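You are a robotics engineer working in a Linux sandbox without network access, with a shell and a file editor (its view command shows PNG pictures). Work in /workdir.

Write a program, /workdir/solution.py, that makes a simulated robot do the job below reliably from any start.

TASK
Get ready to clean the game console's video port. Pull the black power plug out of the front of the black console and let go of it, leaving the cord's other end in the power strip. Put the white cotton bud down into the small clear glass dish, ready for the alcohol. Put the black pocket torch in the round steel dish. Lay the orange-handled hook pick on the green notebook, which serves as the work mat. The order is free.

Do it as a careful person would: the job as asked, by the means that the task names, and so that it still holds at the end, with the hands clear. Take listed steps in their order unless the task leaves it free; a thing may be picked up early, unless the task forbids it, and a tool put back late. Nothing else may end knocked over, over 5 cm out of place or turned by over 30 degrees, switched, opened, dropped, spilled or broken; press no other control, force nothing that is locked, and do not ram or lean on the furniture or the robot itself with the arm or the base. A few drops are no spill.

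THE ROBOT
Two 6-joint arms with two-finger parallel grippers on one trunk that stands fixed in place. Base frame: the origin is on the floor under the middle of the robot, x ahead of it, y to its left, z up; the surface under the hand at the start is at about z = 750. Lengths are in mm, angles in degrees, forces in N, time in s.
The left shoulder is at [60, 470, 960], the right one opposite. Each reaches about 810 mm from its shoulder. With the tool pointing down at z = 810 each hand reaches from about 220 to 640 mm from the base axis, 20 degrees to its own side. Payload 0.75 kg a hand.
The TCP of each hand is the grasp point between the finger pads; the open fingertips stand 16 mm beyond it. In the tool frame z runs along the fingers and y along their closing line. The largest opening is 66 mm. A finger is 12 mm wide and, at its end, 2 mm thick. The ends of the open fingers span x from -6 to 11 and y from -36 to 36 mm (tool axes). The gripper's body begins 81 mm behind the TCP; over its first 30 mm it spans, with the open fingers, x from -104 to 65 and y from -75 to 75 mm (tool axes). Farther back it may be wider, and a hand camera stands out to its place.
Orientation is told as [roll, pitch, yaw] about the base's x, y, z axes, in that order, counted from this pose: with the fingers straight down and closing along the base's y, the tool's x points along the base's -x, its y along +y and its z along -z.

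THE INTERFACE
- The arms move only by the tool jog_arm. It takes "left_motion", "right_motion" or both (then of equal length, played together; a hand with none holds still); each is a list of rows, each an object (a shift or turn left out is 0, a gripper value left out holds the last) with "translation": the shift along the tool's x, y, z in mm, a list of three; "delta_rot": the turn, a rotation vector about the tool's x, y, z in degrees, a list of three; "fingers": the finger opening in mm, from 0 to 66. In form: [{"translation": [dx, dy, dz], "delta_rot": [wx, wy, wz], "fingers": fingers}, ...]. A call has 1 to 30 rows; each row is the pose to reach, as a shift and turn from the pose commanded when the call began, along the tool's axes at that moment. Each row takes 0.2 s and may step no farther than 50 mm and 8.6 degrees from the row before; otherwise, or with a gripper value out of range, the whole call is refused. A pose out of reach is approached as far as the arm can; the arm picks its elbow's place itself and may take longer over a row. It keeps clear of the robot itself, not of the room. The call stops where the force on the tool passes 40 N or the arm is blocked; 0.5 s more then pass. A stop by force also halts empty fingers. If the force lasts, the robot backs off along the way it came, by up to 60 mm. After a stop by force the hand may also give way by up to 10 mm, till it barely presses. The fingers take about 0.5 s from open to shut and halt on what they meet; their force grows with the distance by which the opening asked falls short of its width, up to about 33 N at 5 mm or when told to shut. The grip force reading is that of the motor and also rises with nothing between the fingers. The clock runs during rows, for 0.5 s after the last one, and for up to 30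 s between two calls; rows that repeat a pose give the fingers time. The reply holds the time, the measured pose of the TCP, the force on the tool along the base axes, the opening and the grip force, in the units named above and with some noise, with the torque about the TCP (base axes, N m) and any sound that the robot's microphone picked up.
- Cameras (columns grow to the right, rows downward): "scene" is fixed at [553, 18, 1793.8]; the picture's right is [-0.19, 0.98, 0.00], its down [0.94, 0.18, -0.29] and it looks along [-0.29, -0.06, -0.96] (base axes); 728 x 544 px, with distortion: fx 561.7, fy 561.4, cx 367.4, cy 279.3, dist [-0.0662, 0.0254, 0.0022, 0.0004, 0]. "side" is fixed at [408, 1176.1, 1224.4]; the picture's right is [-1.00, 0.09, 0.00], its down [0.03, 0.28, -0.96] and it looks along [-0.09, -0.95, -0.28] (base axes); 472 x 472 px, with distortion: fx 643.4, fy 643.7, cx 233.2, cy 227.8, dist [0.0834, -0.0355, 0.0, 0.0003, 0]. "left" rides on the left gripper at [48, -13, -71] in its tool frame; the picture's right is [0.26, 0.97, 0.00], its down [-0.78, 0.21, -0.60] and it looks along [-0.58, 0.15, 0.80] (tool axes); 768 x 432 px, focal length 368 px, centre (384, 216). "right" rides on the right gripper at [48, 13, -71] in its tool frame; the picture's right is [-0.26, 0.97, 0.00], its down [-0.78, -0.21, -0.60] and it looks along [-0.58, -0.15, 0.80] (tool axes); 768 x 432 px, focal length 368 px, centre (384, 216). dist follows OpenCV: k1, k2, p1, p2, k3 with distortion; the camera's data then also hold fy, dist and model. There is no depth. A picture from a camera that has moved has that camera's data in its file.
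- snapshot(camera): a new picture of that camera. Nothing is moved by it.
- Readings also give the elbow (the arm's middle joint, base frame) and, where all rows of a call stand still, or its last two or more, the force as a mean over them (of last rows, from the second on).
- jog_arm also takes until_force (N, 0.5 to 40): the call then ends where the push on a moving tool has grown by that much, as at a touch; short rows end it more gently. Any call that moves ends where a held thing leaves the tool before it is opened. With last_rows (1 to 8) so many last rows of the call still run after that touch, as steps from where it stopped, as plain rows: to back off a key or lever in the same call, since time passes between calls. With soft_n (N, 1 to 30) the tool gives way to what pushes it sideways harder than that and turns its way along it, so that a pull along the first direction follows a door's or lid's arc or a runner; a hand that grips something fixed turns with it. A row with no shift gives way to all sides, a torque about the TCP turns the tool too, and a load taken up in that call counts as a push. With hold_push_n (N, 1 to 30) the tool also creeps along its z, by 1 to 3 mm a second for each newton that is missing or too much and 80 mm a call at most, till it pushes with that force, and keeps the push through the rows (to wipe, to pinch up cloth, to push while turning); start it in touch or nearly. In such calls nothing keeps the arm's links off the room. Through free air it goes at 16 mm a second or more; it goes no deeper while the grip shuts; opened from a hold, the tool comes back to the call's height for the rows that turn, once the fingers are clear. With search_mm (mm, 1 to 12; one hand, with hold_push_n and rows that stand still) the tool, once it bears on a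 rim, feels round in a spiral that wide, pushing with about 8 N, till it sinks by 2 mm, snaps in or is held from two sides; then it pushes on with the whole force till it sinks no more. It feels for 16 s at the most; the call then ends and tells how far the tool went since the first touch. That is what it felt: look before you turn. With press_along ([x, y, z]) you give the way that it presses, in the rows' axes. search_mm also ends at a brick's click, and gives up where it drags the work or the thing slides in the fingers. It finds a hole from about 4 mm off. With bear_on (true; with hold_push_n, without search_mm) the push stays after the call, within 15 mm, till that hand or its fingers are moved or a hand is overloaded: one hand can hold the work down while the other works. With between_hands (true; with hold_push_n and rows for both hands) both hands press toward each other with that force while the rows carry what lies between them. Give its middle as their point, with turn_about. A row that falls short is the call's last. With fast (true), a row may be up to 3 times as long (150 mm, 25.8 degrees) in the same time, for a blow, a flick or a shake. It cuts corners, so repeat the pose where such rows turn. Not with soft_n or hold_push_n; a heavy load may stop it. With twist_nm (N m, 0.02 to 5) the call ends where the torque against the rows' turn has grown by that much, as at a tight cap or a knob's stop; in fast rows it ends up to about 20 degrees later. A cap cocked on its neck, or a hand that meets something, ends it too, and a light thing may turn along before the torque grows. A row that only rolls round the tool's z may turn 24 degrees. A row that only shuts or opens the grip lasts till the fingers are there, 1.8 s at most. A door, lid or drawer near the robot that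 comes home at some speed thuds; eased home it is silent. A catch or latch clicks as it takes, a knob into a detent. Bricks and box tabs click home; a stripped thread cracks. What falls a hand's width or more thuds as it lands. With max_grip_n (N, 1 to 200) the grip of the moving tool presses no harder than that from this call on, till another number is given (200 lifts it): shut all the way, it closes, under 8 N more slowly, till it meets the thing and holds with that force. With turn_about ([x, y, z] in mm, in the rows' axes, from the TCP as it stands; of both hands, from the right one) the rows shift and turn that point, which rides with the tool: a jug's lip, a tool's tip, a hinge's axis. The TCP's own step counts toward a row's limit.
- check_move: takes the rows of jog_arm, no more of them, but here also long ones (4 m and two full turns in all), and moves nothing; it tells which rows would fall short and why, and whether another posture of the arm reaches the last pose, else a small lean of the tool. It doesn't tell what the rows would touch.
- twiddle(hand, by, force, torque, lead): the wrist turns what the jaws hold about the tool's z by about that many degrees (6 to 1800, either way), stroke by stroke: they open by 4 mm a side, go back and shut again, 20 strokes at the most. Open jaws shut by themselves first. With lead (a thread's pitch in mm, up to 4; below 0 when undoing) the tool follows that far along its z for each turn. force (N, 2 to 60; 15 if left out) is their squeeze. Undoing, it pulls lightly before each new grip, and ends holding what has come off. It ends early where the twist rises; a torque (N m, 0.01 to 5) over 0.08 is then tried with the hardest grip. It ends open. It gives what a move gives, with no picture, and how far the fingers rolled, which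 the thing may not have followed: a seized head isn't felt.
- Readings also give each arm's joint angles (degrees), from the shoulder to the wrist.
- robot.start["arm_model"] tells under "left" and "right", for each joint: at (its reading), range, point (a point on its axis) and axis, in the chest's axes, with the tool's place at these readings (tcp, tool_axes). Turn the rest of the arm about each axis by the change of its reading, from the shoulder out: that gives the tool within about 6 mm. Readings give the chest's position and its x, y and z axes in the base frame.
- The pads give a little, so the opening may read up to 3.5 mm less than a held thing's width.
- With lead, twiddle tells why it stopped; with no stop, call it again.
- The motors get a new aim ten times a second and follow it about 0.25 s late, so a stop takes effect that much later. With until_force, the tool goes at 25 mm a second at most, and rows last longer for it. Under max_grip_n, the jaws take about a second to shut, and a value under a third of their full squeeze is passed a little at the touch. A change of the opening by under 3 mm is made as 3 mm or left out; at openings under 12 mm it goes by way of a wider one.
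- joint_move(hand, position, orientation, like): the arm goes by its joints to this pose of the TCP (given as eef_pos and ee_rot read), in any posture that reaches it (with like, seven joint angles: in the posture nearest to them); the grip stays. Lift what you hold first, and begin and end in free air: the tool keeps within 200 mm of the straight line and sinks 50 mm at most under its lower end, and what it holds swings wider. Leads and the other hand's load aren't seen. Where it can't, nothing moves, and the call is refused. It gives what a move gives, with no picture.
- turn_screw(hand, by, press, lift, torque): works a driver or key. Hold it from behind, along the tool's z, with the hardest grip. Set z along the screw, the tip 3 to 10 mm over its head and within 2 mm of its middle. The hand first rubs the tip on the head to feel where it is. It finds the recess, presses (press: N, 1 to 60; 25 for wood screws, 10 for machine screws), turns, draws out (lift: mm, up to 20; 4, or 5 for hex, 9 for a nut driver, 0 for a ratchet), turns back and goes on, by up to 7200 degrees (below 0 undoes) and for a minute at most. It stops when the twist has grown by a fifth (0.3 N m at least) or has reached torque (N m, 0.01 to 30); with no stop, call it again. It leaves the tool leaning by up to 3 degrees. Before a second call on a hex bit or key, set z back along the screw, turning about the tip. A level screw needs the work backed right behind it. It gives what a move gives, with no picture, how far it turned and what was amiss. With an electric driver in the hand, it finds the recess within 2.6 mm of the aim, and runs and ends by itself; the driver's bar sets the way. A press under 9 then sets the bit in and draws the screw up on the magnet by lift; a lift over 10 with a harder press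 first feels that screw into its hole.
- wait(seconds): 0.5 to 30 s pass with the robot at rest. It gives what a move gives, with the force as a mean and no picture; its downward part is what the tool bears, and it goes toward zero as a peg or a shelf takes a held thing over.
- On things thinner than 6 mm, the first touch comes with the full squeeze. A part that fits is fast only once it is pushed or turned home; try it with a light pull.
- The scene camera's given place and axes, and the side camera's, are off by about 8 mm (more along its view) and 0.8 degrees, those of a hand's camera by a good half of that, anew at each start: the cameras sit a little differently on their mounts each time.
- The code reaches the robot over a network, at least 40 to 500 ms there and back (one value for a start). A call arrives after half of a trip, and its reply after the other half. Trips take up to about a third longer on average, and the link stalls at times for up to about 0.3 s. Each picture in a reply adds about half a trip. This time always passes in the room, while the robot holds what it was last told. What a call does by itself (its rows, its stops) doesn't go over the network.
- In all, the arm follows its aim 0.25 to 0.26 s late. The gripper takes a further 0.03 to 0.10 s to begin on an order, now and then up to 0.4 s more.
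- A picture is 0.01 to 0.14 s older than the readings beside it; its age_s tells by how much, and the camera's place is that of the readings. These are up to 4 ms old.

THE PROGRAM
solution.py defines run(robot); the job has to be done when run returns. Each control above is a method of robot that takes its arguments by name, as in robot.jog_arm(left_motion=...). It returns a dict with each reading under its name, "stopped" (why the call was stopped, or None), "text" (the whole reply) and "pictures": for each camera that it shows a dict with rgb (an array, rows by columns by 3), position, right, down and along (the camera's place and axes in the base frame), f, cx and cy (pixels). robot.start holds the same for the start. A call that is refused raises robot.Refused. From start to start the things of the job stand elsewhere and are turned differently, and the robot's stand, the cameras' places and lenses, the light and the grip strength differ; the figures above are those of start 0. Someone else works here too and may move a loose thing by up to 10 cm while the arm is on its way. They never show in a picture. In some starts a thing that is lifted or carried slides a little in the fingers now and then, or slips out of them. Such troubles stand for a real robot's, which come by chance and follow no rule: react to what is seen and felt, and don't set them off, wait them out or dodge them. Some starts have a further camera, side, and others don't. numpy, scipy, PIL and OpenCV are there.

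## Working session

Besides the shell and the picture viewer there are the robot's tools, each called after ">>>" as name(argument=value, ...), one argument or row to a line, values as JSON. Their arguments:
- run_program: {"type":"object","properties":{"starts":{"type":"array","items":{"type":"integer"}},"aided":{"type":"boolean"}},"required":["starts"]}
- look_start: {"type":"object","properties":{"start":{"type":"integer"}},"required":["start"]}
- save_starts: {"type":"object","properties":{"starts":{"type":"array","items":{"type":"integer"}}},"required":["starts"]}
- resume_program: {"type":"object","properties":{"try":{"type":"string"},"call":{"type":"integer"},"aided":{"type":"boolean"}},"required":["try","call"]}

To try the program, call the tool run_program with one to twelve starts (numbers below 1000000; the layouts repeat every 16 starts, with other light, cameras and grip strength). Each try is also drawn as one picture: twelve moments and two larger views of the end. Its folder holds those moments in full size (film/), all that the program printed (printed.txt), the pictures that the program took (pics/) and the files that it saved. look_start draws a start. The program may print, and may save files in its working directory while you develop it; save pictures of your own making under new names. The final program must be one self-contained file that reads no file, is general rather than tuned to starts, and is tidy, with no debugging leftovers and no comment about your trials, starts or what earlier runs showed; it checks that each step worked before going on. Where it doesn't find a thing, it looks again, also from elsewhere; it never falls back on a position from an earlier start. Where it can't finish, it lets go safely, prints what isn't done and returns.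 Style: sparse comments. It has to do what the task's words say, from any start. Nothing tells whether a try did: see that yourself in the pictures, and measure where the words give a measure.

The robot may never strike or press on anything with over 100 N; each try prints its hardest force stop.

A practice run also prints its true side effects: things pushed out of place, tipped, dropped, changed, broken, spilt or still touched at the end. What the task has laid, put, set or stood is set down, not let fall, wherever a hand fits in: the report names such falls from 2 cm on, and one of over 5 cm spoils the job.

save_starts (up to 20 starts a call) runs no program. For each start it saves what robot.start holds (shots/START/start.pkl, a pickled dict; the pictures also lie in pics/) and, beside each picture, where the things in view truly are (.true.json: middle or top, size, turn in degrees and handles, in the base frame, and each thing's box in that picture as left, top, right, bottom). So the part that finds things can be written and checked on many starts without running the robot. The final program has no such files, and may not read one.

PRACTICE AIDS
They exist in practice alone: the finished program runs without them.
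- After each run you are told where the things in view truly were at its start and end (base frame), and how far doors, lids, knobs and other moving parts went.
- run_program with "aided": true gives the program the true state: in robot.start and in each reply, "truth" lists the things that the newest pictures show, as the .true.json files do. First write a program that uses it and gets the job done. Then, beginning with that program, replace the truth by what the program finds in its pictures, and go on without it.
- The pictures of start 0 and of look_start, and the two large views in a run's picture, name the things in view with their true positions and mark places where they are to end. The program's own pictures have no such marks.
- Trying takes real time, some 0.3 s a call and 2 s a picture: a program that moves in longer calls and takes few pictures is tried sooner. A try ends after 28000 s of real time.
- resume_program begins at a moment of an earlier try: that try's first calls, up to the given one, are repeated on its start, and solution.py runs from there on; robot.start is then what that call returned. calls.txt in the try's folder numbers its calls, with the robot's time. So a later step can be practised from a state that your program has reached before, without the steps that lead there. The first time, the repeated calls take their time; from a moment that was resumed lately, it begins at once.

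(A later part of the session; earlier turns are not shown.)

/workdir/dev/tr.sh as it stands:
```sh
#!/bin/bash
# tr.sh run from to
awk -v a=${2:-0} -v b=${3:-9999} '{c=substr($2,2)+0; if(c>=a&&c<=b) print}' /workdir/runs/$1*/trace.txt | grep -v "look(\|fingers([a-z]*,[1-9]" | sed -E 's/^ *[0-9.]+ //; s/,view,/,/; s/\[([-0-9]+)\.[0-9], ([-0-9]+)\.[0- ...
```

```bash
cd /workdir; dev/tr.sh 011_start29 0 110 | head -40; echo; dev/tr.sh 011_start27 40 330 | grep -i "bud\|glass" | head -40
```

```text
c2 > overview()
c5 overview() -> True 
c21 calibrate(left,..) -> True [ 0.1  0.3 -0.2 -0.4 -2.7  1.4  0.9 -0.3 -5.9  0.   0.6 -0. ]
c38 calibrate(right,..) -> True [ 0.6  1.4  0.5 -1.4 -2.5 -1.1 -9.  -0.2  5.7 -0.3  0.6  0.5]
c42 detect(right,console,[685,-137,806]) -> Spot(685,-138|-1 s0.91) 
c45 detect(left,notebook,[343,207,763]) -> Spot(363,209|10 s0.94) 
c48 detect(right,steel dish,[351,-329,791]) -> Spot(364,-329|0 s0.79) 
c50 detect(right,torch,[465,-273,760]) -> Spot(481,-270|269 s1.08) 
c52 detect(right,glass,[499,-127,784]) -> Spot(509,-124|0 s0.84) 
c56 detect(left,pick,[313,16,758]) -> Spot(339,17|335 s0.92) 
c61 detect(right,bud,[392,-135,752]) -> Spot(407,-134|87 s0.81) 
c61 is_home(torch) -> False 
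c61 > take(torch)
c64 detect(right,torch,[480,-270,760]) -> Spot(483,-273|269 s1.09) 
c67 in_place(right,torch) -> True 
c67 way_clear(right,[483,-268,766],R(y-91 t-0)) -> True 
c80 touch(right,[483,-268,766],R(y-91 t-0)) TROUBLE the right hand found nothing under it
c80 take(torch) TROUBLE the right hand found nothing under it
c80 > recover()
c80 > release(right,40.0)
c84 is_home(torch) -> False 
c84 > take(torch)
c88 detect(right,steel dish,[364,-329,791]) -> Spot(366,-329|0 s0.81) 
c90 detect(right,glass,[508,-124,784]) -> Spot(510,-128|0 s0.75) 
c92 detect(right,bud,[406,-133,752]) -> Spot(408,-133|87 s0.81) 
c94 detect(right,torch,[483,-272,760]) -> Spot(480,-272|270 s1.04) 
c97 in_place(right,torch) -> True 
c97 way_clear(right,[479,-268,766],R(y90 t-0)) -> True 
c110 touch(right,[479,-268,766],R(y90 t-0)) TROUBLE the right hand found nothing under it
c110 take(torch) TROUBLE the right hand found nothing under it
c110 > recover()
c110 > release(right,40.0)

c52 detect(right,glass,[341,-271,784]) -> Spot(336,-267|0 s0.88) 
c57 detect(left,bud,[573,341,752]) -> Spot(620,365|81 s0.94 part) 
c60 detect(left,bud,[619,364,752]) -> Spot(576,392|96 s0.88) 
c63 detect(left,bud,[576,391,752]) -> Spot(581,341|89 s0.93) 
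c66 detect(left,bud,[581,341,752]) -> Spot(578,391|97 s0.89) 
c68 detect(left,bud,[566,407,752]) -> Spot(573,431|101 s0.87) 
c71 detect(left,bud,[572,431,752]) -> Spot(577,386|96 s0.91) 
c74 detect(left,bud,[577,385,752]) -> Spot(583,345|90 s0.90) 
c76 detect(left,bud,[583,344,752]) -> Spot(583,348|90 s0.93) 
c191 is_home(bud) -> False 
c191 > take(bud)
c194 detect(left,bud,[582,347,752]) -> Spot(579,347|89 s0.92) 
c197 in_place(left,bud) -> False 
c200 detect(left,bud,[579,346,752]) -> Spot(578,390|96 s0.91) 
c202 detect(left,bud,[577,390,752]) -> Spot(577,390|96 s0.91) 
c205 in_place(left,bud) -> True 
c219 take(bud) -> left 
c238 is_home(bud) -> False 
c238 > take(bud)
c246 detect(right,bud,[280,-18,750]) -> Spot(316,-59|7 s0.79 part) 
c248 detect(right,bud,[316,-59,751]) -> Spot(299,36|53 s0.78) 
c251 detect(right,bud,[298,36,751]) -> Spot(429,-72|38 s0.93) 
c253 detect(right,bud,[429,-72,751]) -> Spot(430,-70|38 s0.86) 
c256 in_place(right,bud) -> False 
c265 detect(right,bud,[430,-69,751]) -> Spot(430,-70|38 s0.85) 
c268 in_place(right,bud) -> False 
c281 take(bud) -> right 
c283 is_home(bud) -> False 
c283 > take(bud)
c285 detect(right,glass,[335,-266,784]) -> Spot(336,-266|0 s0.95) 
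c288 detect(right,bud,[361,-185,750]) -> Spot(366,-114|-1 s0.79 part) 
c290 detect(right,bud,[366,-114,752]) -> Spot(281,12|53 s0.95) 
c292 detect(right,bud,[281,11,752]) -> Spot(288,10|55 s0.79) 
c295 detect(right,bud,[287,9,752]) -> Spot(371,-112|-2 s0.87) 
c297 detect(right,bud,[371,-112,752]) -> Spot(370,-114|-2 s0.78) 
c299 detect(right,bud,[370,-113,752]) -> Spot(371,-116|-2 s0.78) 
c302 in_place(right,bud) -> False 
c305 detect(right,glass,[336,-266,784]) -> Spot(337,-266|0 s0.96) 
c308 detect(right,bud,[371,-115,752]) -> Spot(367,-115|-2 s0.80) 
c311 in_place(right,bud) -> True 
```

```bash
cd /workdir; wc -l src/*.py; cat src/a_base.py
```

```text
  451 src/a_base.py
  263 src/b_see.py
  253 src/c_plan.py
  437 src/d_job.py
 1404 total
"""Unplug the console and put the torch, the hook pick and the cotton bud in their places.

Each arm first calibrates its joints and its camera from pictures. Things are found in pictures
warped onto level planes, looked at again from close by, and checked after every step.
Lengths are in mm and angles in degrees.
"""
from dataclasses import dataclass, replace
from itertools import product
from typing import NamedTuple

import cv2
import numpy as np
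from scipy.optimize import least_squares
from scipy.spatial.transform import Rotation

TABLE = 750.0
UP = np.array([0.0, 0.0, 1.0])
FINGERS_DOWN = np.diag([-1.0, 1.0, -1.0])
WRIST_TO_TOOL = np.array([[0.0, 0.0, 1.0], [0.0, 1.0, 0.0], [-1.0, 0.0, 0.0]])
OPEN = 66.0
TIP = 16.0
TIP_CORNER = 6.0

# Joints: waist, shoulder, elbow, forearm roll, wrist pitch, wrist roll.
JOINT_LOW = np.array([-110.0, -150.0, 16.0, -110.0, 12.0, -168.0])
JOINT_HIGH = np.array([110.0, -14.0, 155.0, 110.0, 120.0, 168.0])
# How far the command has to lead a joint against its friction, backward and forward.
LEADS = np.array([[-0.15, -1.8, -0.6, -0.25, -0.3, -0.2], [0.15, -0.15, 0.2, 0.25, 0.1, 0.2]])
LEAD_SPREAD = np.array([0.3, 1.4, 0.8, 0.3, 0.3, 0.3])


class Trouble(Exception):
    """A step went wrong and has to be begun anew."""


class Missing(Trouble):
    """A thing was looked for all over the table and not found."""


# ---------------------------------------------------------------- geometry

def norm(v):
    return np.linalg.norm(v, axis=-1)


def unit(v):
    return v / norm(v)[..., None]


def euler(order, angles):
    return Rotation.from_euler(order, angles, degrees=True).as_matrix()


def turn(vector):
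    return Rotation.from_rotvec(vector, degrees=True).as_matrix()


def turn_vector(matrix):
    return Rotation.from_matrix(matrix).as_rotvec(degrees=True)


def heading(yaw):
    return np.array([np.cos(np.radians(yaw)), np.sin(np.radians(yaw)), 0.0])


def yaw_of(v):
    return float(np.degrees(np.arctan2(v[1], v[0])))


def wrap(angle, period=360.0):
    return (angle + period / 2) % period - period / 2


def attitude(yaw, tilt=0.0):
    """Tool axes with the fingers leaning toward `yaw` by `tilt` and closing level, across it."""
    return euler("ZY", [yaw, -tilt]) @ FINGERS_DOWN


def hull_points(xs, ys, zs):
    return np.array([[x, y, z] for x in xs for y in ys for z in zs], float)


def finger_section(gap, side, z):
    """Corners of one finger's cross-section at tool height z."""
    back = TIP - z
    half, thick = 6.0 + 0.3 * back, 2.5 + 0.33 * back
    return hull_points((-half, half), (side * gap / 2, side * (gap / 2 + thick)), (z,))


# ---------------------------------------------------------------- cameras

class View:
    """A picture with its camera's place. `hidden` marks what the fingers cover."""

    def __init__(self, picture, position=None, axes=None):
        self.rgb = np.ascontiguousarray(picture["rgb"])
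        given = np.array([picture["right"], picture["down"], picture["along"]], float).T
        self.axes = Rotation.from_matrix(given).as_matrix() if axes is None else axes
        self.position = np.array(picture["position"], float) if position is None else position
        self.focal = np.array([picture["f"], picture.get("fy", picture["f"])], float)
        self.centre = np.array([picture["cx"], picture["cy"]], float) - 0.5
        dist = picture.get("dist")
        self.dist = np.zeros(5) if dist is None else np.array(dist, float)
        self.hidden = np.zeros(self.rgb.shape[:2], np.uint8)

    def project(self, points):
        local = (points - self.position) @ self.axes
        x, y = np.moveaxis(local[..., :2] / np.maximum(local[..., 2:], 1e-3), -1, 0)
        k1, k2, p1, p2, k3 = self.dist
        r = np.minimum(x * x + y * y, 2.0)
        gain = 1 + r * (k1 + r * (k2 + r * k3))
        u = x * gain + 2 * p1 * x * y + p2 * (r + 2 * x * x)
        v = y * gain + 2 * p2 * x * y + p1 * (r + 2 * y * y)
        return np.stack([u, v], -1) * self.focal + self.centre

    def rays(self, pixels):
        flat = (np.asarray(pixels, float) - self.centre) / self.focal
        return unit(np.concatenate([flat, np.ones_like(flat[..., :1])], -1) @ self.axes.T)


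class Chart:
    """A view warped onto the level plane at height z; rows run along x and columns along y."""

    def __init__(self, view, z, low, high, step):
        self.low, self.z, self.step = np.array(low[:2], float), z, step
        xs, ys = (np.arange(a, b, step) for a, b in zip(self.low, high[:2]))
        points = np.stack([*np.meshgrid(xs, ys, indexing="ij"), np.full((len(xs), len(ys)), z)], -1)
        pixels = np.clip(view.project(points), -50, 5000).astype(np.float32)
        rays = points - view.position
        distance = norm(rays)
        steep = -rays[..., 2] / distance
        self.rgb = cv2.remap(view.rgb, pixels, None, cv2.INTER_LINEAR, borderMode=cv2.BORDER_REPLICATE).astype(np.float32)
        self.gray = self.rgb.mean(2)
        self.valid = (cv2.remap(1 - view.hidden, pixels, None, cv2.INTER_NEAREST) > 0) & (steep > 0.25)

    def point(self, row, col):
        row, col = np.asarray(row, float), np.asarray(col, float)
        return np.stack([self.low[0] + row * self.step, self.low[1] + col * self.step, np.full(row.shape, self.z)], -1)


# ---------------------------------------------------------------- calibration

def fingertip_pixels(views, guesses):
    """The near corners of the open fingertips: the fingers are what stays dark in all views."""
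    bright = np.sort([cv2.GaussianBlur(v.rgb.max(2), (0, 0), 0.8) for v in views], axis=0)[-2].astype(float)
    middle = np.mean(guesses, axis=0)
    found = []
    for guess in guesses:
        left, top = np.maximum(guess - 50, 0).astype(int)
        patch = bright[top:top + 100, left:left + 100]
        dark = patch < (np.percentile(patch, 2) + np.percentile(patch, 70)) / 2
        count, labels, stats, _ = cv2.connectedComponentsWithStats(dark.astype(np.uint8))
        rows, cols = np.nonzero(labels == 1 + np.argmax(stats[1:, cv2.CC_STAT_AREA]))
        inward = np.sign(middle[0] - guess[0]) * (1.0 if guess[1] < middle[1] else 0.6)
        best = np.argsort(inward * cols - rows)[-3:]
        found.append([left + cols[best].mean(), top + rows[best].mean()])
    return np.array(found), bright


def feature_tracks(views):
    """Rows of (view, track, column, row) for spots that several views show."""
    sift = cv2.SIFT_create(contrastThreshold=0.012)
    places, spots, marks = [], [], []
    for view in views:
        chart = Chart(view, TABLE + 20, (180, view.position[1] - 450), (880, view.position[1] + 450), 0.9)
        gray = np.uint8(np.clip(150 * (chart.gray / np.median(chart.gray[chart.valid])) ** 0.7, 0, 255))
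        keys = sift.detect(gray, cv2.erode(np.uint8(chart.valid), np.ones((7, 7), np.uint8)))
        keys = [cv2.KeyPoint(*k.pt, k.size, 0, k.response, k.octave) for k in {k.pt: k for k in keys}.values() if k.size < 16]
        keys, mark = sift.compute(gray, keys)
        places.append(chart.point(*(np.array([k.pt for k in keys]).reshape(-1, 2) - 0.25).T[::-1]))
        spots.append(view.project(places[-1]))
        marks.append(mark)
    parent = {}

    def root(node):
        while parent.setdefault(node, node) != node:
            node = parent[node]
        return node

    for i, view in enumerate(views):
        for j in range(i):
            if min(len(spots[i]), len(spots[j])) < 10:
                continue
            near = np.uint8(norm(places[i][:, None] - places[j]) < 70)
            best = cv2.BFMatcher().knnMatch(marks[i], marks[j], k=2, mask=near)
            pairs = np.array([(m[0].queryIdx, m[0].trainIdx) for m in best
                              if len(m) == 2 and m[0].distance < min(0.7 * m[1].distance, 250)], int).reshape(-1, 2)
            if len(pairs) < 12:
                continue
            flat = [(spots[k][pairs[:, n]] - view.centre) / view.focal for n, k in enumerate((i, j))]
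            _, fits = cv2.findEssentialMat(*flat, np.eye(3), cv2.RANSAC, 0.999, 0.8 / view.focal[0])
            if fits is not None and fits.sum() >= 10:
                for a, b in pairs[fits.ravel() > 0]:
                    parent[root((i, a))] = root((j, b))
    groups = {}
    for node in list(parent):
        groups.setdefault(root(node), []).append(node)
    tracks = [g for g in groups.values() if len({i for i, _ in g}) == len(g)]
    return np.array([(i, t, *spots[i][k]) for t, g in enumerate(tracks) for i, k in g]).reshape(-1, 4)


def triangulate(origins, rays, track):
    """For each ray, the point nearest to all rays of its track."""
    across = np.eye(3) - rays[:, :, None] * rays[:, None, :]
    lhs = np.tile(1e-9 * np.eye(3), (track.max() + 1, 1, 1))
    rhs = np.zeros((track.max() + 1, 3, 1))
    np.add.at(lhs, track, across)
    np.add.at(rhs, track, across @ origins[:, :, None])
    return np.linalg.solve(lhs, rhs)[track, :, 0]


# ---------------------------------------------------------------- arms

class Arm:
    """One arm. Poses are true ones: the joint offsets found by calibration are allowed for."""

    SPREAD = np.array([2.0, 0.4, 0.4, 4.0, 2.0, 2.5, 5.0, 5.0, 5.0, 0.5, 0.5, 0.5])

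    def __init__(self, robot, side, readings):
        self.robot, self.side, self.readings = robot, side, readings
        self.sign = 1.0 if side == "left" else -1.0
        model = robot.start["arm_model"][side]
        points = np.array(model["point"] + [model["tcp"]], float)[[1, 3, 5, 7]]
        self.shoulder = points[0] + robot.start["chest position"]
        self.links = norm(np.diff(points, axis=0))
        position, axes = self.command = self.read_pose()
        camera = View(robot.start["pictures"][side])
        self.given_mount = axes.T @ (camera.position - position), axes.T @ camera.axes
        self.errors = np.zeros(12)
        self.table = TABLE
        self.opening = self.gap
        self.in_step = False
        self.load = None
        self.leads = LEADS.copy()

    def forward(self, joints):
        upper = euler("ZY", joints[..., :2])
        fore = euler("ZY", np.stack([joints[..., 0], joints[..., 1] + joints[..., 2]], -1))
        hand = fore @ euler("XYX", joints[..., 3:])
        reach = self.links[0] * upper[..., 0] + self.links[1] * fore[..., 0] + self.links[2] * hand[..., 0]
        return self.shoulder + reach, hand @ WRIST_TO_TOOL

    def inverse(self, position, axes):
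        """Joints with the elbow up; a pose out of reach gives a nearly straight elbow."""
        upper, fore, hand = self.links
        wrist = position - hand * axes[..., 2] - self.shoulder
        elbow = np.arccos(np.clip((norm(wrist) ** 2 - upper ** 2 - fore ** 2) / (2 * upper * fore), -1, 0.99))
        waist = np.arctan2(wrist[..., 1], wrist[..., 0])
        lift = -np.arctan2(wrist[..., 2], norm(wrist[..., :2]))
        lift = lift - np.arctan2(fore * np.sin(elbow), upper + fore * np.cos(elbow))
        forearm = euler("ZY", np.degrees(np.stack([waist, lift + elbow], -1)))
        m = np.swapaxes(forearm, -1, -2) @ axes @ WRIST_TO_TOOL.T
        bend = np.arccos(np.clip(m[..., 0, 0], -1, 1))
        rolls = np.arctan2(m[..., 1, 0], -m[..., 2, 0]), np.arctan2(m[..., 0, 1], m[..., 0, 2])
        return np.degrees(np.stack([waist, lift, elbow, rolls[0], bend, rolls[1]], -1))

    def slack(self, position, axes):
        """Degrees left to the nearest joint limit; below zero the pose is out of reach."""
        joints = self.inverse(position, axes) - self.errors[:6]
        return np.minimum(joints - JOINT_LOW, JOINT_HIGH - joints).min(-1)

    def read_pose(self):
        rot = euler("xyz", self.readings[self.side + "_ee_rot"]) @ FINGERS_DOWN
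        return np.array(self.readings[self.side + "_eef_pos"], float), rot

    @property
    def joints(self):
        return self.inverse(*self.read_pose()) + self.errors[:6]

    @property
    def pose(self):
        return self.forward(self.joints)

    @property
    def gap(self):
        return float(self.readings[self.side + "_finger_gap"])

    @property
    def width(self):
        """The gap that the fingers have, or will have after the next move."""
        return self.gap if self.load else self.opening

    def mount(self, errors):
        return self.given_mount[0] + errors[6:9], turn(errors[9:]) @ self.given_mount[1]

    def jog(self, positions, axes, rest, **options):
        """Command these poses in turn. Returns why the arm was stopped, if it was."""
        poses = list(zip(positions, axes))
        poses += poses[-1:] * rest
        while poses:
            part, poses = poses[:20], poses[20:]
            origin, frame = self.command
            rows = [{"translation": (frame.T @ (p - origin)).tolist(), "delta_rot": turn_vector(frame.T @ r).tolist(),
                     "fingers": self.opening} for p, r in part]
            reply = self.robot.jog_arm(**{self.side + "_motion": rows}, **options)
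            self.readings.update(reply)
            if reply["stopped"]:
                self.command, self.in_step = self.read_pose(), False
                return reply["stopped"]
            self.command = part[-1]
        return None

    def follow(self, path, speed, rest):
        """Run along a dense joint path, with the command leading each joint against its friction."""
        motors = path - self.errors[:6]
        lead = self.inverse(*self.command) - motors[0]
        low, high = np.minimum(self.leads[0], lead), np.maximum(self.leads[1], lead)
        commands = [motors[0] + lead]
        for before, after in zip(motors, motors[1:]):
            lead = np.clip(lead + 5 * (after - before), low, high)
            commands.append(after + lead)
        positions, axes = self.forward(np.array(commands))
        turns = norm(turn_vector(np.swapaxes(axes[:-1], 1, 2) @ axes[1:]))
        effort = np.cumsum(np.r_[0, np.maximum(norm(np.diff(positions, axis=0)) / speed, turns / 6.5) + 1e-9])
        count = int(np.ceil(1.25 * effort[-1]))
        share = np.arange(1, count + 1) / count
        share = 0.5 * share + 0.5 * share ** 2 * (3 - 2 * share)
        rows = np.stack([np.interp(share * effort[-1], effort, c) for c in np.array(commands).T], -1)
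        stopped = self.jog(*self.forward(rows), rest)
        if stopped:
            raise Trouble(f"the {self.side} arm was stopped: {stopped}")
        reached = self.inverse(*self.read_pose())
        for way, sign in enumerate((-1, 1)):
            went = (sign * (reached - motors[0]) > 0.3) & (sign * (motors[-1] - motors[-8]) > 0)
            self.leads[way, went] += 0.75 * (commands[-1] - reached - self.leads[way])[went]
        self.leads = np.clip(self.leads, LEADS - LEAD_SPREAD, LEADS + LEAD_SPREAD)

    def line(self, position, axes=None, speed=25.0, rest=1):
        start, frame = self.pose
        share = np.linspace(0, 1, 40)[:, None]
        spin = np.zeros(3) if axes is None else turn_vector(frame.T @ axes)
        path = self.inverse(start + share * (position - start), frame @ turn(share * spin))
        self.follow(path, speed, rest)

    def swing(self, joints, speed=38.0, rest=1):
        self.follow(np.linspace(self.joints, joints, 60), speed, rest)

    def shift(self, vector, rows=1, rest=1):
        """Move the command itself, whatever the arm makes of it."""
        position, axes = self.command
        stopped = self.jog([position + vector * (k + 1) / rows for k in range(rows)], [axes] * rows, rest)
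        if stopped:
            raise Trouble(f"the {self.side} arm was stopped: {stopped}")

    def touch(self, position, axes, above=7.0, below=9.0):
        """Sink toward a pose till the arm stalls on something, and ease off. Returns how far above it that is."""
        for height in above + np.array([33, 24, 15, 7, 0]):
            if self.pose[0][2] > position[2] + height + 3 or height == above:
                self.line(position + height * UP, axes, 7.0, rest=2)
                if self.pose[0][2] > position[2] + height + 5.5:
                    return self.pose[0][2] - position[2]
        heights = [self.pose[0][2] - position[2]]
        while len(heights) < 3 or heights[-3] - heights[-1] > 0.7:
            if heights[-1] < -below:
                raise Trouble(f"the {self.side} hand found nothing under it")
            self.shift(-2 * UP)
            heights.append(self.pose[0][2] - position[2])
        self.shift(2.5 * UP, rest=0)
        return heights[-1]

    def resync(self):
        """Make the commanded pose known again, which a stop leaves uncertain. Needs free air."""
        if self.in_step:
            return
        position, axes = self.read_pose()
        angles = Rotation.from_matrix(axes @ FINGERS_DOWN).as_euler("xyz", degrees=True)
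        try:
            reply = self.robot.joint_move(hand=self.side, position=position.tolist(), orientation=angles.tolist(),
                                          like=self.readings[self.side + "_joint angles"])
        except self.robot.Refused:
            return
        self.readings.update(reply)
        self.command, self.in_step = (position, axes), not reply["stopped"]

    def fingers(self, opening, rest=2):
        self.opening = float(opening)
        self.jog([self.command[0]], [self.command[1]], rest)

    def motor_joints(self, view):
        axes = view.axes @ self.given_mount[1].T
        return self.inverse(view.position - axes @ self.given_mount[0], axes)

    def snapshot(self):
        return self.robot.snapshot(camera=self.side)["pictures"][self.side]

    def points(self):
        """Points all over the hand and its load, in the tool frame."""
        return np.vstack([hand_points(self.width)] + ([self.load.corners()] if self.load else []))

    def own_view(self):
        """The hand's camera in the tool frame, with the fingers and their load marked as hidden."""
        view = View(self.robot.start["pictures"][self.side], *self.mount(self.errors))
        parts = [np.vstack([finger_section(self.width, side, z) for z in (TIP, -45.0)]) for side in (-1, 1)]
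        parts += [hull_points((-12, 15), side * (self.width / 2 + np.array([6, 42])), (-29, -48)) for side in (-1, 1)]
        for corners in parts + ([self.load.corners()] if self.load else []):
            cv2.fillConvexPoly(view.hidden, cv2.convexHull(np.int32(np.clip(view.project(corners), -9000, 9000))), 1)
        view.hidden = cv2.dilate(view.hidden, np.ones((11, 11), np.uint8))
        return view

    def view(self, picture):
        position, axes = self.forward(self.motor_joints(View(picture)) + self.errors[:6])
        own = self.own_view()
        view = View(picture, position + axes @ own.position, axes @ own.axes)
        view.hidden = own.hidden
        return view

    def look(self):
        return self.view(self.snapshot())

    def calibrate(self, pictures):
        """Fit joint offsets and camera mount to pictures taken with open fingers. True if they fit."""
        views = [View(p) for p in pictures]
        motors = np.array([self.motor_joints(v) for v in views])
        read_positions = self.forward(motors)[0]
        focal, centre = views[0].focal, views[0].centre
        corners = np.array([[TIP_CORNER, side * OPEN / 2, TIP] for side in (-1, 1)])

        def corner_pixels(errors):
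            shift, spin = self.mount(errors)
            local = (corners - shift) @ spin
            return local[:, :2] / local[:, 2:] * focal + centre

        tips, bright = fingertip_pixels(views, corner_pixels(np.zeros(12)))
        for view in views:
            view.hidden = cv2.dilate(np.uint8(bright < 0.4 * np.percentile(bright, 75)), np.ones((9, 9), np.uint8))
        seen = feature_tracks(views)

        def misfit(errors):
            positions, axes = self.forward(motors + errors[:6])
            shift, spin = self.mount(errors)
            index, flat = seen[:, 0].astype(int), (seen[:, 2:] - centre) / focal
            origins, frames = (positions + axes @ shift)[index], (axes @ spin)[index]
            rays = unit(np.einsum("nij,nj->ni", frames, np.c_[flat, np.ones(len(flat))]))
            points = triangulate(origins, rays, seen[:, 1].astype(int))
            local = np.einsum("nji,nj->ni", frames, points - origins)
            return (local[:, :2] / np.maximum(local[:, 2:], 20) - flat) * focal

        def residuals(errors, scale):
            off = misfit(errors).ravel() / scale
            drift = (self.forward(motors + errors[:6])[0] - read_positions).mean(0)
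            return np.r_[1.5 * np.sign(off) * np.sqrt(np.log1p(off ** 2)), (corner_pixels(errors) - tips).ravel() / 0.5,
                         errors / self.SPREAD, drift / 4]

        errors = np.zeros(12)
        for scale, limit in ((5.0, 6.0), (1.5, 2.5), (0.7, 2.0)):
            if len(seen) < 60:
                return False
            errors = least_squares(residuals, errors, args=(scale,), x_scale=self.SPREAD, max_nfev=15).x
            seen = seen[~np.isin(seen[:, 1], seen[norm(misfit(errors)) > limit, 1])]
        self.errors = errors
        return len(seen) >= 150 and np.median(norm(misfit(errors))) < 0.7
```

```bash
cd /workdir; cat src/b_see.py
```

```text
# ---------------------------------------------------------------- finding things

@dataclass
class Spot:
    """Where a thing was seen. `whole` tells that nothing hid a part of it."""
    position: np.ndarray
    yaw: float = 0.0
    score: float = 0.0
    whole: bool = True


def ramp(value, low, high):
    return np.clip((value - low) / (high - low), 0, 1).astype(np.float32)


def blur(chart, image, mm):
    return cv2.GaussianBlur(image, (0, 0), max(mm / chart.step, 0.5))


def correlate(image, kernel):
    return cv2.filter2D(np.float32(image), -1, np.float32(kernel), borderType=cv2.BORDER_CONSTANT)


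def offsets(chart, radius):
    line = np.arange(-int(radius / chart.step), int(radius / chart.step) + 1) * chart.step
    return np.meshgrid(line, line, indexing="ij")


def peaks(chart, score, least, apart):
    score, found = score.copy(), []
    while len(found) < 4 and score.max() >= least:
        row, col = np.unravel_index(score.argmax(), score.shape)
        found.append((row, col))
        cv2.circle(score, (int(col), int(row)), int(apart / chart.step), -9.0, -1)
    return found


def table_level(chart):
    """How bright the bare table is around each place."""
    usual = np.percentile(chart.gray[chart.valid], 70)
    stride = max(1, int(6 / chart.step))
    small = np.uint8(np.where(chart.valid, chart.gray, usual)[::stride, ::stride])
    return np.maximum(cv2.resize(cv2.medianBlur(small, 17), chart.gray.shape[::-1]), 0.45 * usual).astype(np.float32)


def bright_lines(chart, mm):
    """By what share each place is brighter than what lies within `mm` of it, and that ground."""
    gray = blur(chart, chart.gray, 0.7)
    size = 2 * int(mm / chart.step) + 1
    ground = cv2.morphologyEx(gray, cv2.MORPH_OPEN, cv2.getStructuringElement(cv2.MORPH_ELLIPSE, (size, size)))
    return (gray - ground) / (ground + 15), ground


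def orange(chart):
    red, green, blue = np.moveaxis(chart.rgb, 2, 0)
    return ramp((red - np.maximum(green, blue)) / (red + 12), 0.22, 0.36)


def find_bars(chart, evidence, length, width, least, margin=8.0):
    """Bars of this size filled with evidence and clear of it all round, the best first."""
    evidence = evidence * chart.valid
    inner = evidence + 0.35 * ~chart.valid
    x, y = offsets(chart, np.hypot(length, width) / 2 + 2 * margin)
    best, best_yaw = np.full(evidence.shape, -9, np.float32), np.zeros(evidence.shape)
    for yaw in np.arange(0, 180, np.clip(90 * width / length, 4, 10)):
        c, s, _ = heading(yaw)
        along, across = np.abs(x * c + y * s) - length / 2, np.abs(y * c - x * s) - width / 2
        inside = (along <= 0) & (across <= 0)
        flanks = (along <= 0) & (across > 3) & (across <= 3 + margin)
        ends = (along > 3) & (along <= 3 + margin) & (across <= 0)
        score = correlate(inner, inside / inside.sum()) - correlate(evidence, flanks / flanks.sum() + 0.5 * ends / ends.sum())
        best_yaw[score > best] = yaw
        best = np.maximum(best, score)
    return [trim_bar(chart, evidence, Spot(chart.point(*at), best_yaw[at], float(best[at])), length, width)
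            for at in peaks(chart, best, least, 0.6 * length)]


def bar_frame(chart, spot):
    apart = chart.point(*np.indices(chart.gray.shape)) - spot.position
    return apart @ heading(spot.yaw), apart @ heading(spot.yaw + 90)


def trim_bar(chart, evidence, spot, length, width):
    """Centre a bar on its evidence, if all of it is in view."""
    for _ in range(3):
        along, across = bar_frame(chart, spot)
        box = (np.abs(along) < length / 2 + 7) & (np.abs(across) < width / 2 + 3)
        core = box & (np.abs(along) < length / 2 + 3) & (np.abs(across) < max(0.35 * width, 2))
        spot.whole = bool(chart.valid[core].mean() > 0.985)
        along, across, weight = along[box], across[box], evidence[box] ** 2
        if (weight > 0.25).sum() < 10 or width > length / 2:
            break
        slope, shift = np.polyfit(along, across, 1, w=np.sqrt(weight))
        middle = np.mean(np.percentile(along[weight > 0.25], [1.5, 98.5])) if spot.whole else 0.0
        spot.position = spot.position + middle * heading(spot.yaw) + (shift + slope * middle) * heading(spot.yaw + 90)
        spot.yaw += np.degrees(np.arctan(slope))
    return spot


def ring_score(chart, radius, width, weight=1.0):
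    """For each centre, how well sharp edges run along a circle round it, and the share of it in view."""
    gray = np.log(blur(chart, chart.gray, 0.4 * width) + 10)
    down, right = np.gradient(gray - blur(chart, gray, 2 * width))
    power = down ** 2 + right ** 2
    valid = cv2.erode(np.uint8(chart.valid), np.ones((5, 5), np.uint8))
    gain = weight * valid / (power + 1.5 * np.median(power[chart.valid]) + 1e-7)
    x, y = offsets(chart, radius + 3 * width)
    ring = np.exp(-0.5 * ((np.hypot(x, y) - radius) / width) ** 2)
    ring, angle = ring / ring.sum(), 2 * np.arctan2(y, x)
    score = correlate((down ** 2 - right ** 2) * gain, ring * np.cos(angle)) + correlate(2 * down * right * gain, ring * np.sin(angle))
    share = correlate(valid, ring)
    return score / np.maximum(share, 0.7), share


def find_torch(view, low, high, z):
    """A black bar; the yaw points to the head, toward which the orange button sits 15 mm off the middle."""
    chart = Chart(view, z + 10, low, high, 1.5)
    if chart.valid.sum() < 200:
        return []
    button = orange(chart) * chart.valid
    shade = cv2.morphologyEx(chart.gray, cv2.MORPH_OPEN, np.ones((3, 3), np.uint8)) / table_level(chart)
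    spots = [spot for limit in (0.5, 0.38, 0.3)
             for spot in find_bars(chart, np.maximum(ramp(shade, limit, 0.75 * limit), button), 110, 18, 0.45)]
    for spot in spots:
        along, across = bar_frame(chart, spot)
        weight = button * (np.abs(along) < 55) * (np.abs(across) < 11)
        area = weight.sum() * chart.step ** 2
        spot.score += 0.2 * (15 < area < 160) - (area > 300)
        if 15 < area < 160:
            at = np.average(along, weights=weight)
            ends = [(np.abs(along - at - side * 56) < 11) & (np.abs(across) < 6) for side in (1, -1)]
            ahead, behind = (np.where(chart.valid, shade, 0.4)[end].sum() / (end.sum() + 1) for end in ends)
            side = 1 if ahead > behind else -1
            spot.position = spot.position + (at - 15 * side) * (abs(at - 15 * side) > 6) * heading(spot.yaw)
            spot.yaw += 180 * (side < 0)
    return sorted((s for s in spots if s.score > 0.55), key=lambda s: -s.score)


def find_pick(view, low, high, z):
    """The pick's handle; the yaw points along the shaft, where the handle has its neck."""
    chart = Chart(view, z + 8.5, low, high, 1.0)
    evidence = orange(chart)
    spots = find_bars(chart, evidence, 65, 15, 0.55)
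    for spot in spots:
        along, across = bar_frame(chart, spot)
        ahead, behind = (evidence[(np.abs(along - at) < 7) & (np.abs(across) < 12)].sum() for at in (21, -21))
        spot.yaw += 180 * (ahead > behind)
    return spots


def find_bud(view, low, high, z):
    chart = Chart(view, z + 2.5, low, high, 1.0)
    if chart.valid.sum() < 200:
        return []
    lines, ground = bright_lines(chart, 4)
    level = table_level(chart)
    tint = (chart.rgb[..., 0] - chart.rgb[..., 2]) / (chart.gray + 10)
    white = ramp(np.abs(blur(chart, tint, 0.7) - np.median(tint[chart.valid])), 0.25, 0.15)
    evidence = ramp(lines, 0.025, 0.085) * ramp(ground / level, 0.55, 0.7) * ramp(chart.gray / level, 0.93, 1.03) * white
    return find_bars(chart, evidence, 75, 2.8, 0.45, margin=6.0)


def find_notebook(view, low, high, z):
    chart = Chart(view, z + 13, low, high, 3.0)
    red, green, blue = np.moveaxis(chart.rgb, 2, 0)
    evidence = ramp((green - np.maximum(red, blue)) / (green + 12), 0.07, 0.15)
    evidence = cv2.morphologyEx(evidence, cv2.MORPH_CLOSE, np.ones((7, 7), np.uint8))
    spots = find_bars(chart, evidence, 210, 148, 0.5)
    for spot in spots:
        along, across = bar_frame(chart, spot)
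        spot.whole = bool(chart.valid[(np.abs(along) < 110) & (np.abs(across) < 80)].mean() > 0.8)
    return spots


def find_steel_dish(view, low, high, z):
    rim, floor = (Chart(view, z + height, low, high, 1.0) for height in (41, 12.5))
    if min(rim.valid.sum(), floor.valid.sum()) < 200:
        return []
    score, share = ring_score(rim, 73.5, 1.6)
    score = score + 0.5 * ring_score(floor, 63.0, 2.0)[0]
    return [Spot(rim.point(*at), 0.0, float(score[at]), bool(share[at] > 0.6)) for at in peaks(rim, score, 0.15, 80)]


def plain_ground(chart):
    """Where nothing dark or coloured lies."""
    return ramp(chart.gray / table_level(chart), 0.55, 0.75) * ramp(np.ptp(chart.rgb, axis=2) / (chart.gray + 10), 0.45, 0.3)


def find_glass(view, low, high, z):
    """The glass shows as a faint rim circle over a floor circle, and tints the table a little green."""
    coarse = view.position[2] - z > 600
    step, width = (1.0, 1.6) if coarse else (0.6, 0.9)
    rim, floor = (Chart(view, z + height, low, high, step) for height in (34.5, 4))
    if min(rim.valid.sum(), floor.valid.sum()) < 200:
        return []
    plain, near = plain_ground(rim), np.ones((9, 9), np.uint8)
    score, share = ring_score(rim, 22.5, width, cv2.erode(plain, near))
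    score = score + 0.7 * ring_score(floor, 19.5, 1.3 * width, cv2.erode(plain_ground(floor), near))[0]
    distance = np.hypot(*offsets(rim, 40))
    disc, around = distance < 20, (distance > 30) & (distance < 40)
    tint = np.log((rim.rgb[..., 1] + 10) / (rim.rgb[..., 0] + 10))
    weight = plain * rim.valid
    inside, outside = (correlate(tint * weight, k) / (correlate(weight, k) + 1) for k in (disc, around))
    score += 6 * np.clip(inside - outside, -0.02, 0.025) - correlate((1 - plain) * rim.valid, disc / disc.sum())
    return [Spot(rim.point(*at), 0.0, float(score[at]), bool(share[at] > 0.75)) for at in peaks(rim, score, 0.2, 30)]


def console_marks(chart):
    """What shows of the console's lit light bar and of its teal stripe."""
    red, green, blue = np.moveaxis(chart.rgb, 2, 0)
    light = ramp(bright_lines(chart, 4)[0], 0.25, 0.6) * ramp((red - blue) / (red + 12), 0.08, 0.2)
    return light, ((np.minimum(green, blue) - red) / (green + 12) > 0.16) & chart.valid


def find_console(view, low, high, z):
    """The console's light bar, with the teal stripe to its left; the yaw points from front to back."""
    chart = Chart(view, z + 56, low, high, 0.8)
    if chart.valid.sum() < 200:
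        return []
    light, teal = console_marks(chart)
    spots = []
    for spot in find_bars(chart, light, 43, 3.5, 0.45, margin=6.0):
        spot.yaw = wrap(spot.yaw + 90, 180)
        along, across = bar_frame(chart, spot)
        stripe = teal & (along > -22) & (along < 180) & (np.abs(across - 52) < 6 + 0.06 * np.abs(along))
        if stripe.sum() > 60 and np.ptp(along[stripe]) > 50:
            spot.yaw += np.degrees(np.arctan(np.polyfit(along[stripe], across[stripe], 1)[0]))
            spots.append(spot)
    return spots


def console_is_dark(view, console, z):
    """True if the teal stripe shows in its place and the light bar beside it is out."""
    chart = Chart(view, z + 56, console.position - 90, console.position + 90, 0.8)
    light, teal = console_marks(chart)
    along, across = bar_frame(chart, console)
    bar = (np.abs(along) < 14) & (np.abs(across) < 26)
    stripe = teal & (along > -22) & (np.abs(across - 52) < 12)
    return chart.valid[bar].mean() > 0.8 and stripe.sum() > 60 and light[bar].sum() < 30


def leaning_bud(views, glass, z):
    """How well all views show a bud that stands on the glass's floor and leans on its rim."""
    x, y, yaws = np.array(list(product(range(-18, 19, 2), range(-18, 19, 2), np.radians(range(0, 360, 3))))).T
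    feet, level = np.c_[x, y], np.c_[np.cos(yaws), np.sin(yaws)]
    along = (feet * level).sum(1)
    run = np.sqrt(np.maximum(along ** 2 + 22 ** 2 - x ** 2 - y ** 2, 0)) - along
    keep = (norm(feet) < 19) & (run > 15)
    feet, ways = np.c_[feet, 0 * x + 8][keep], unit(np.c_[level * run[:, None], 0 * x + 28][keep])
    points = np.r_[glass[:2], z] + feet[:, None] + ways[:, None] * np.linspace(4, 68, 17)[:, None]
    scores = []
    for view in views:
        gray = cv2.GaussianBlur(view.rgb.mean(2).astype(np.float32), (0, 0), 1.5)
        ground = cv2.morphologyEx(gray, cv2.MORPH_OPEN, cv2.getStructuringElement(cv2.MORPH_ELLIPSE, (19, 19)))
        evidence = cv2.dilate(ramp((gray - ground) / (ground + 15), 0.03, 0.1), np.ones((3, 3), np.uint8)) * (1 - view.hidden)
        scores.append(cv2.remap(evidence, view.project(points).astype(np.float32), None, cv2.INTER_LINEAR).mean(1))
    return float(np.min(scores, axis=0).max())


FINDERS = {"torch": find_torch, "pick": find_pick, "bud": find_bud, "notebook": find_notebook,
           "steel dish": find_steel_dish, "glass": find_glass, "console": find_console}
```

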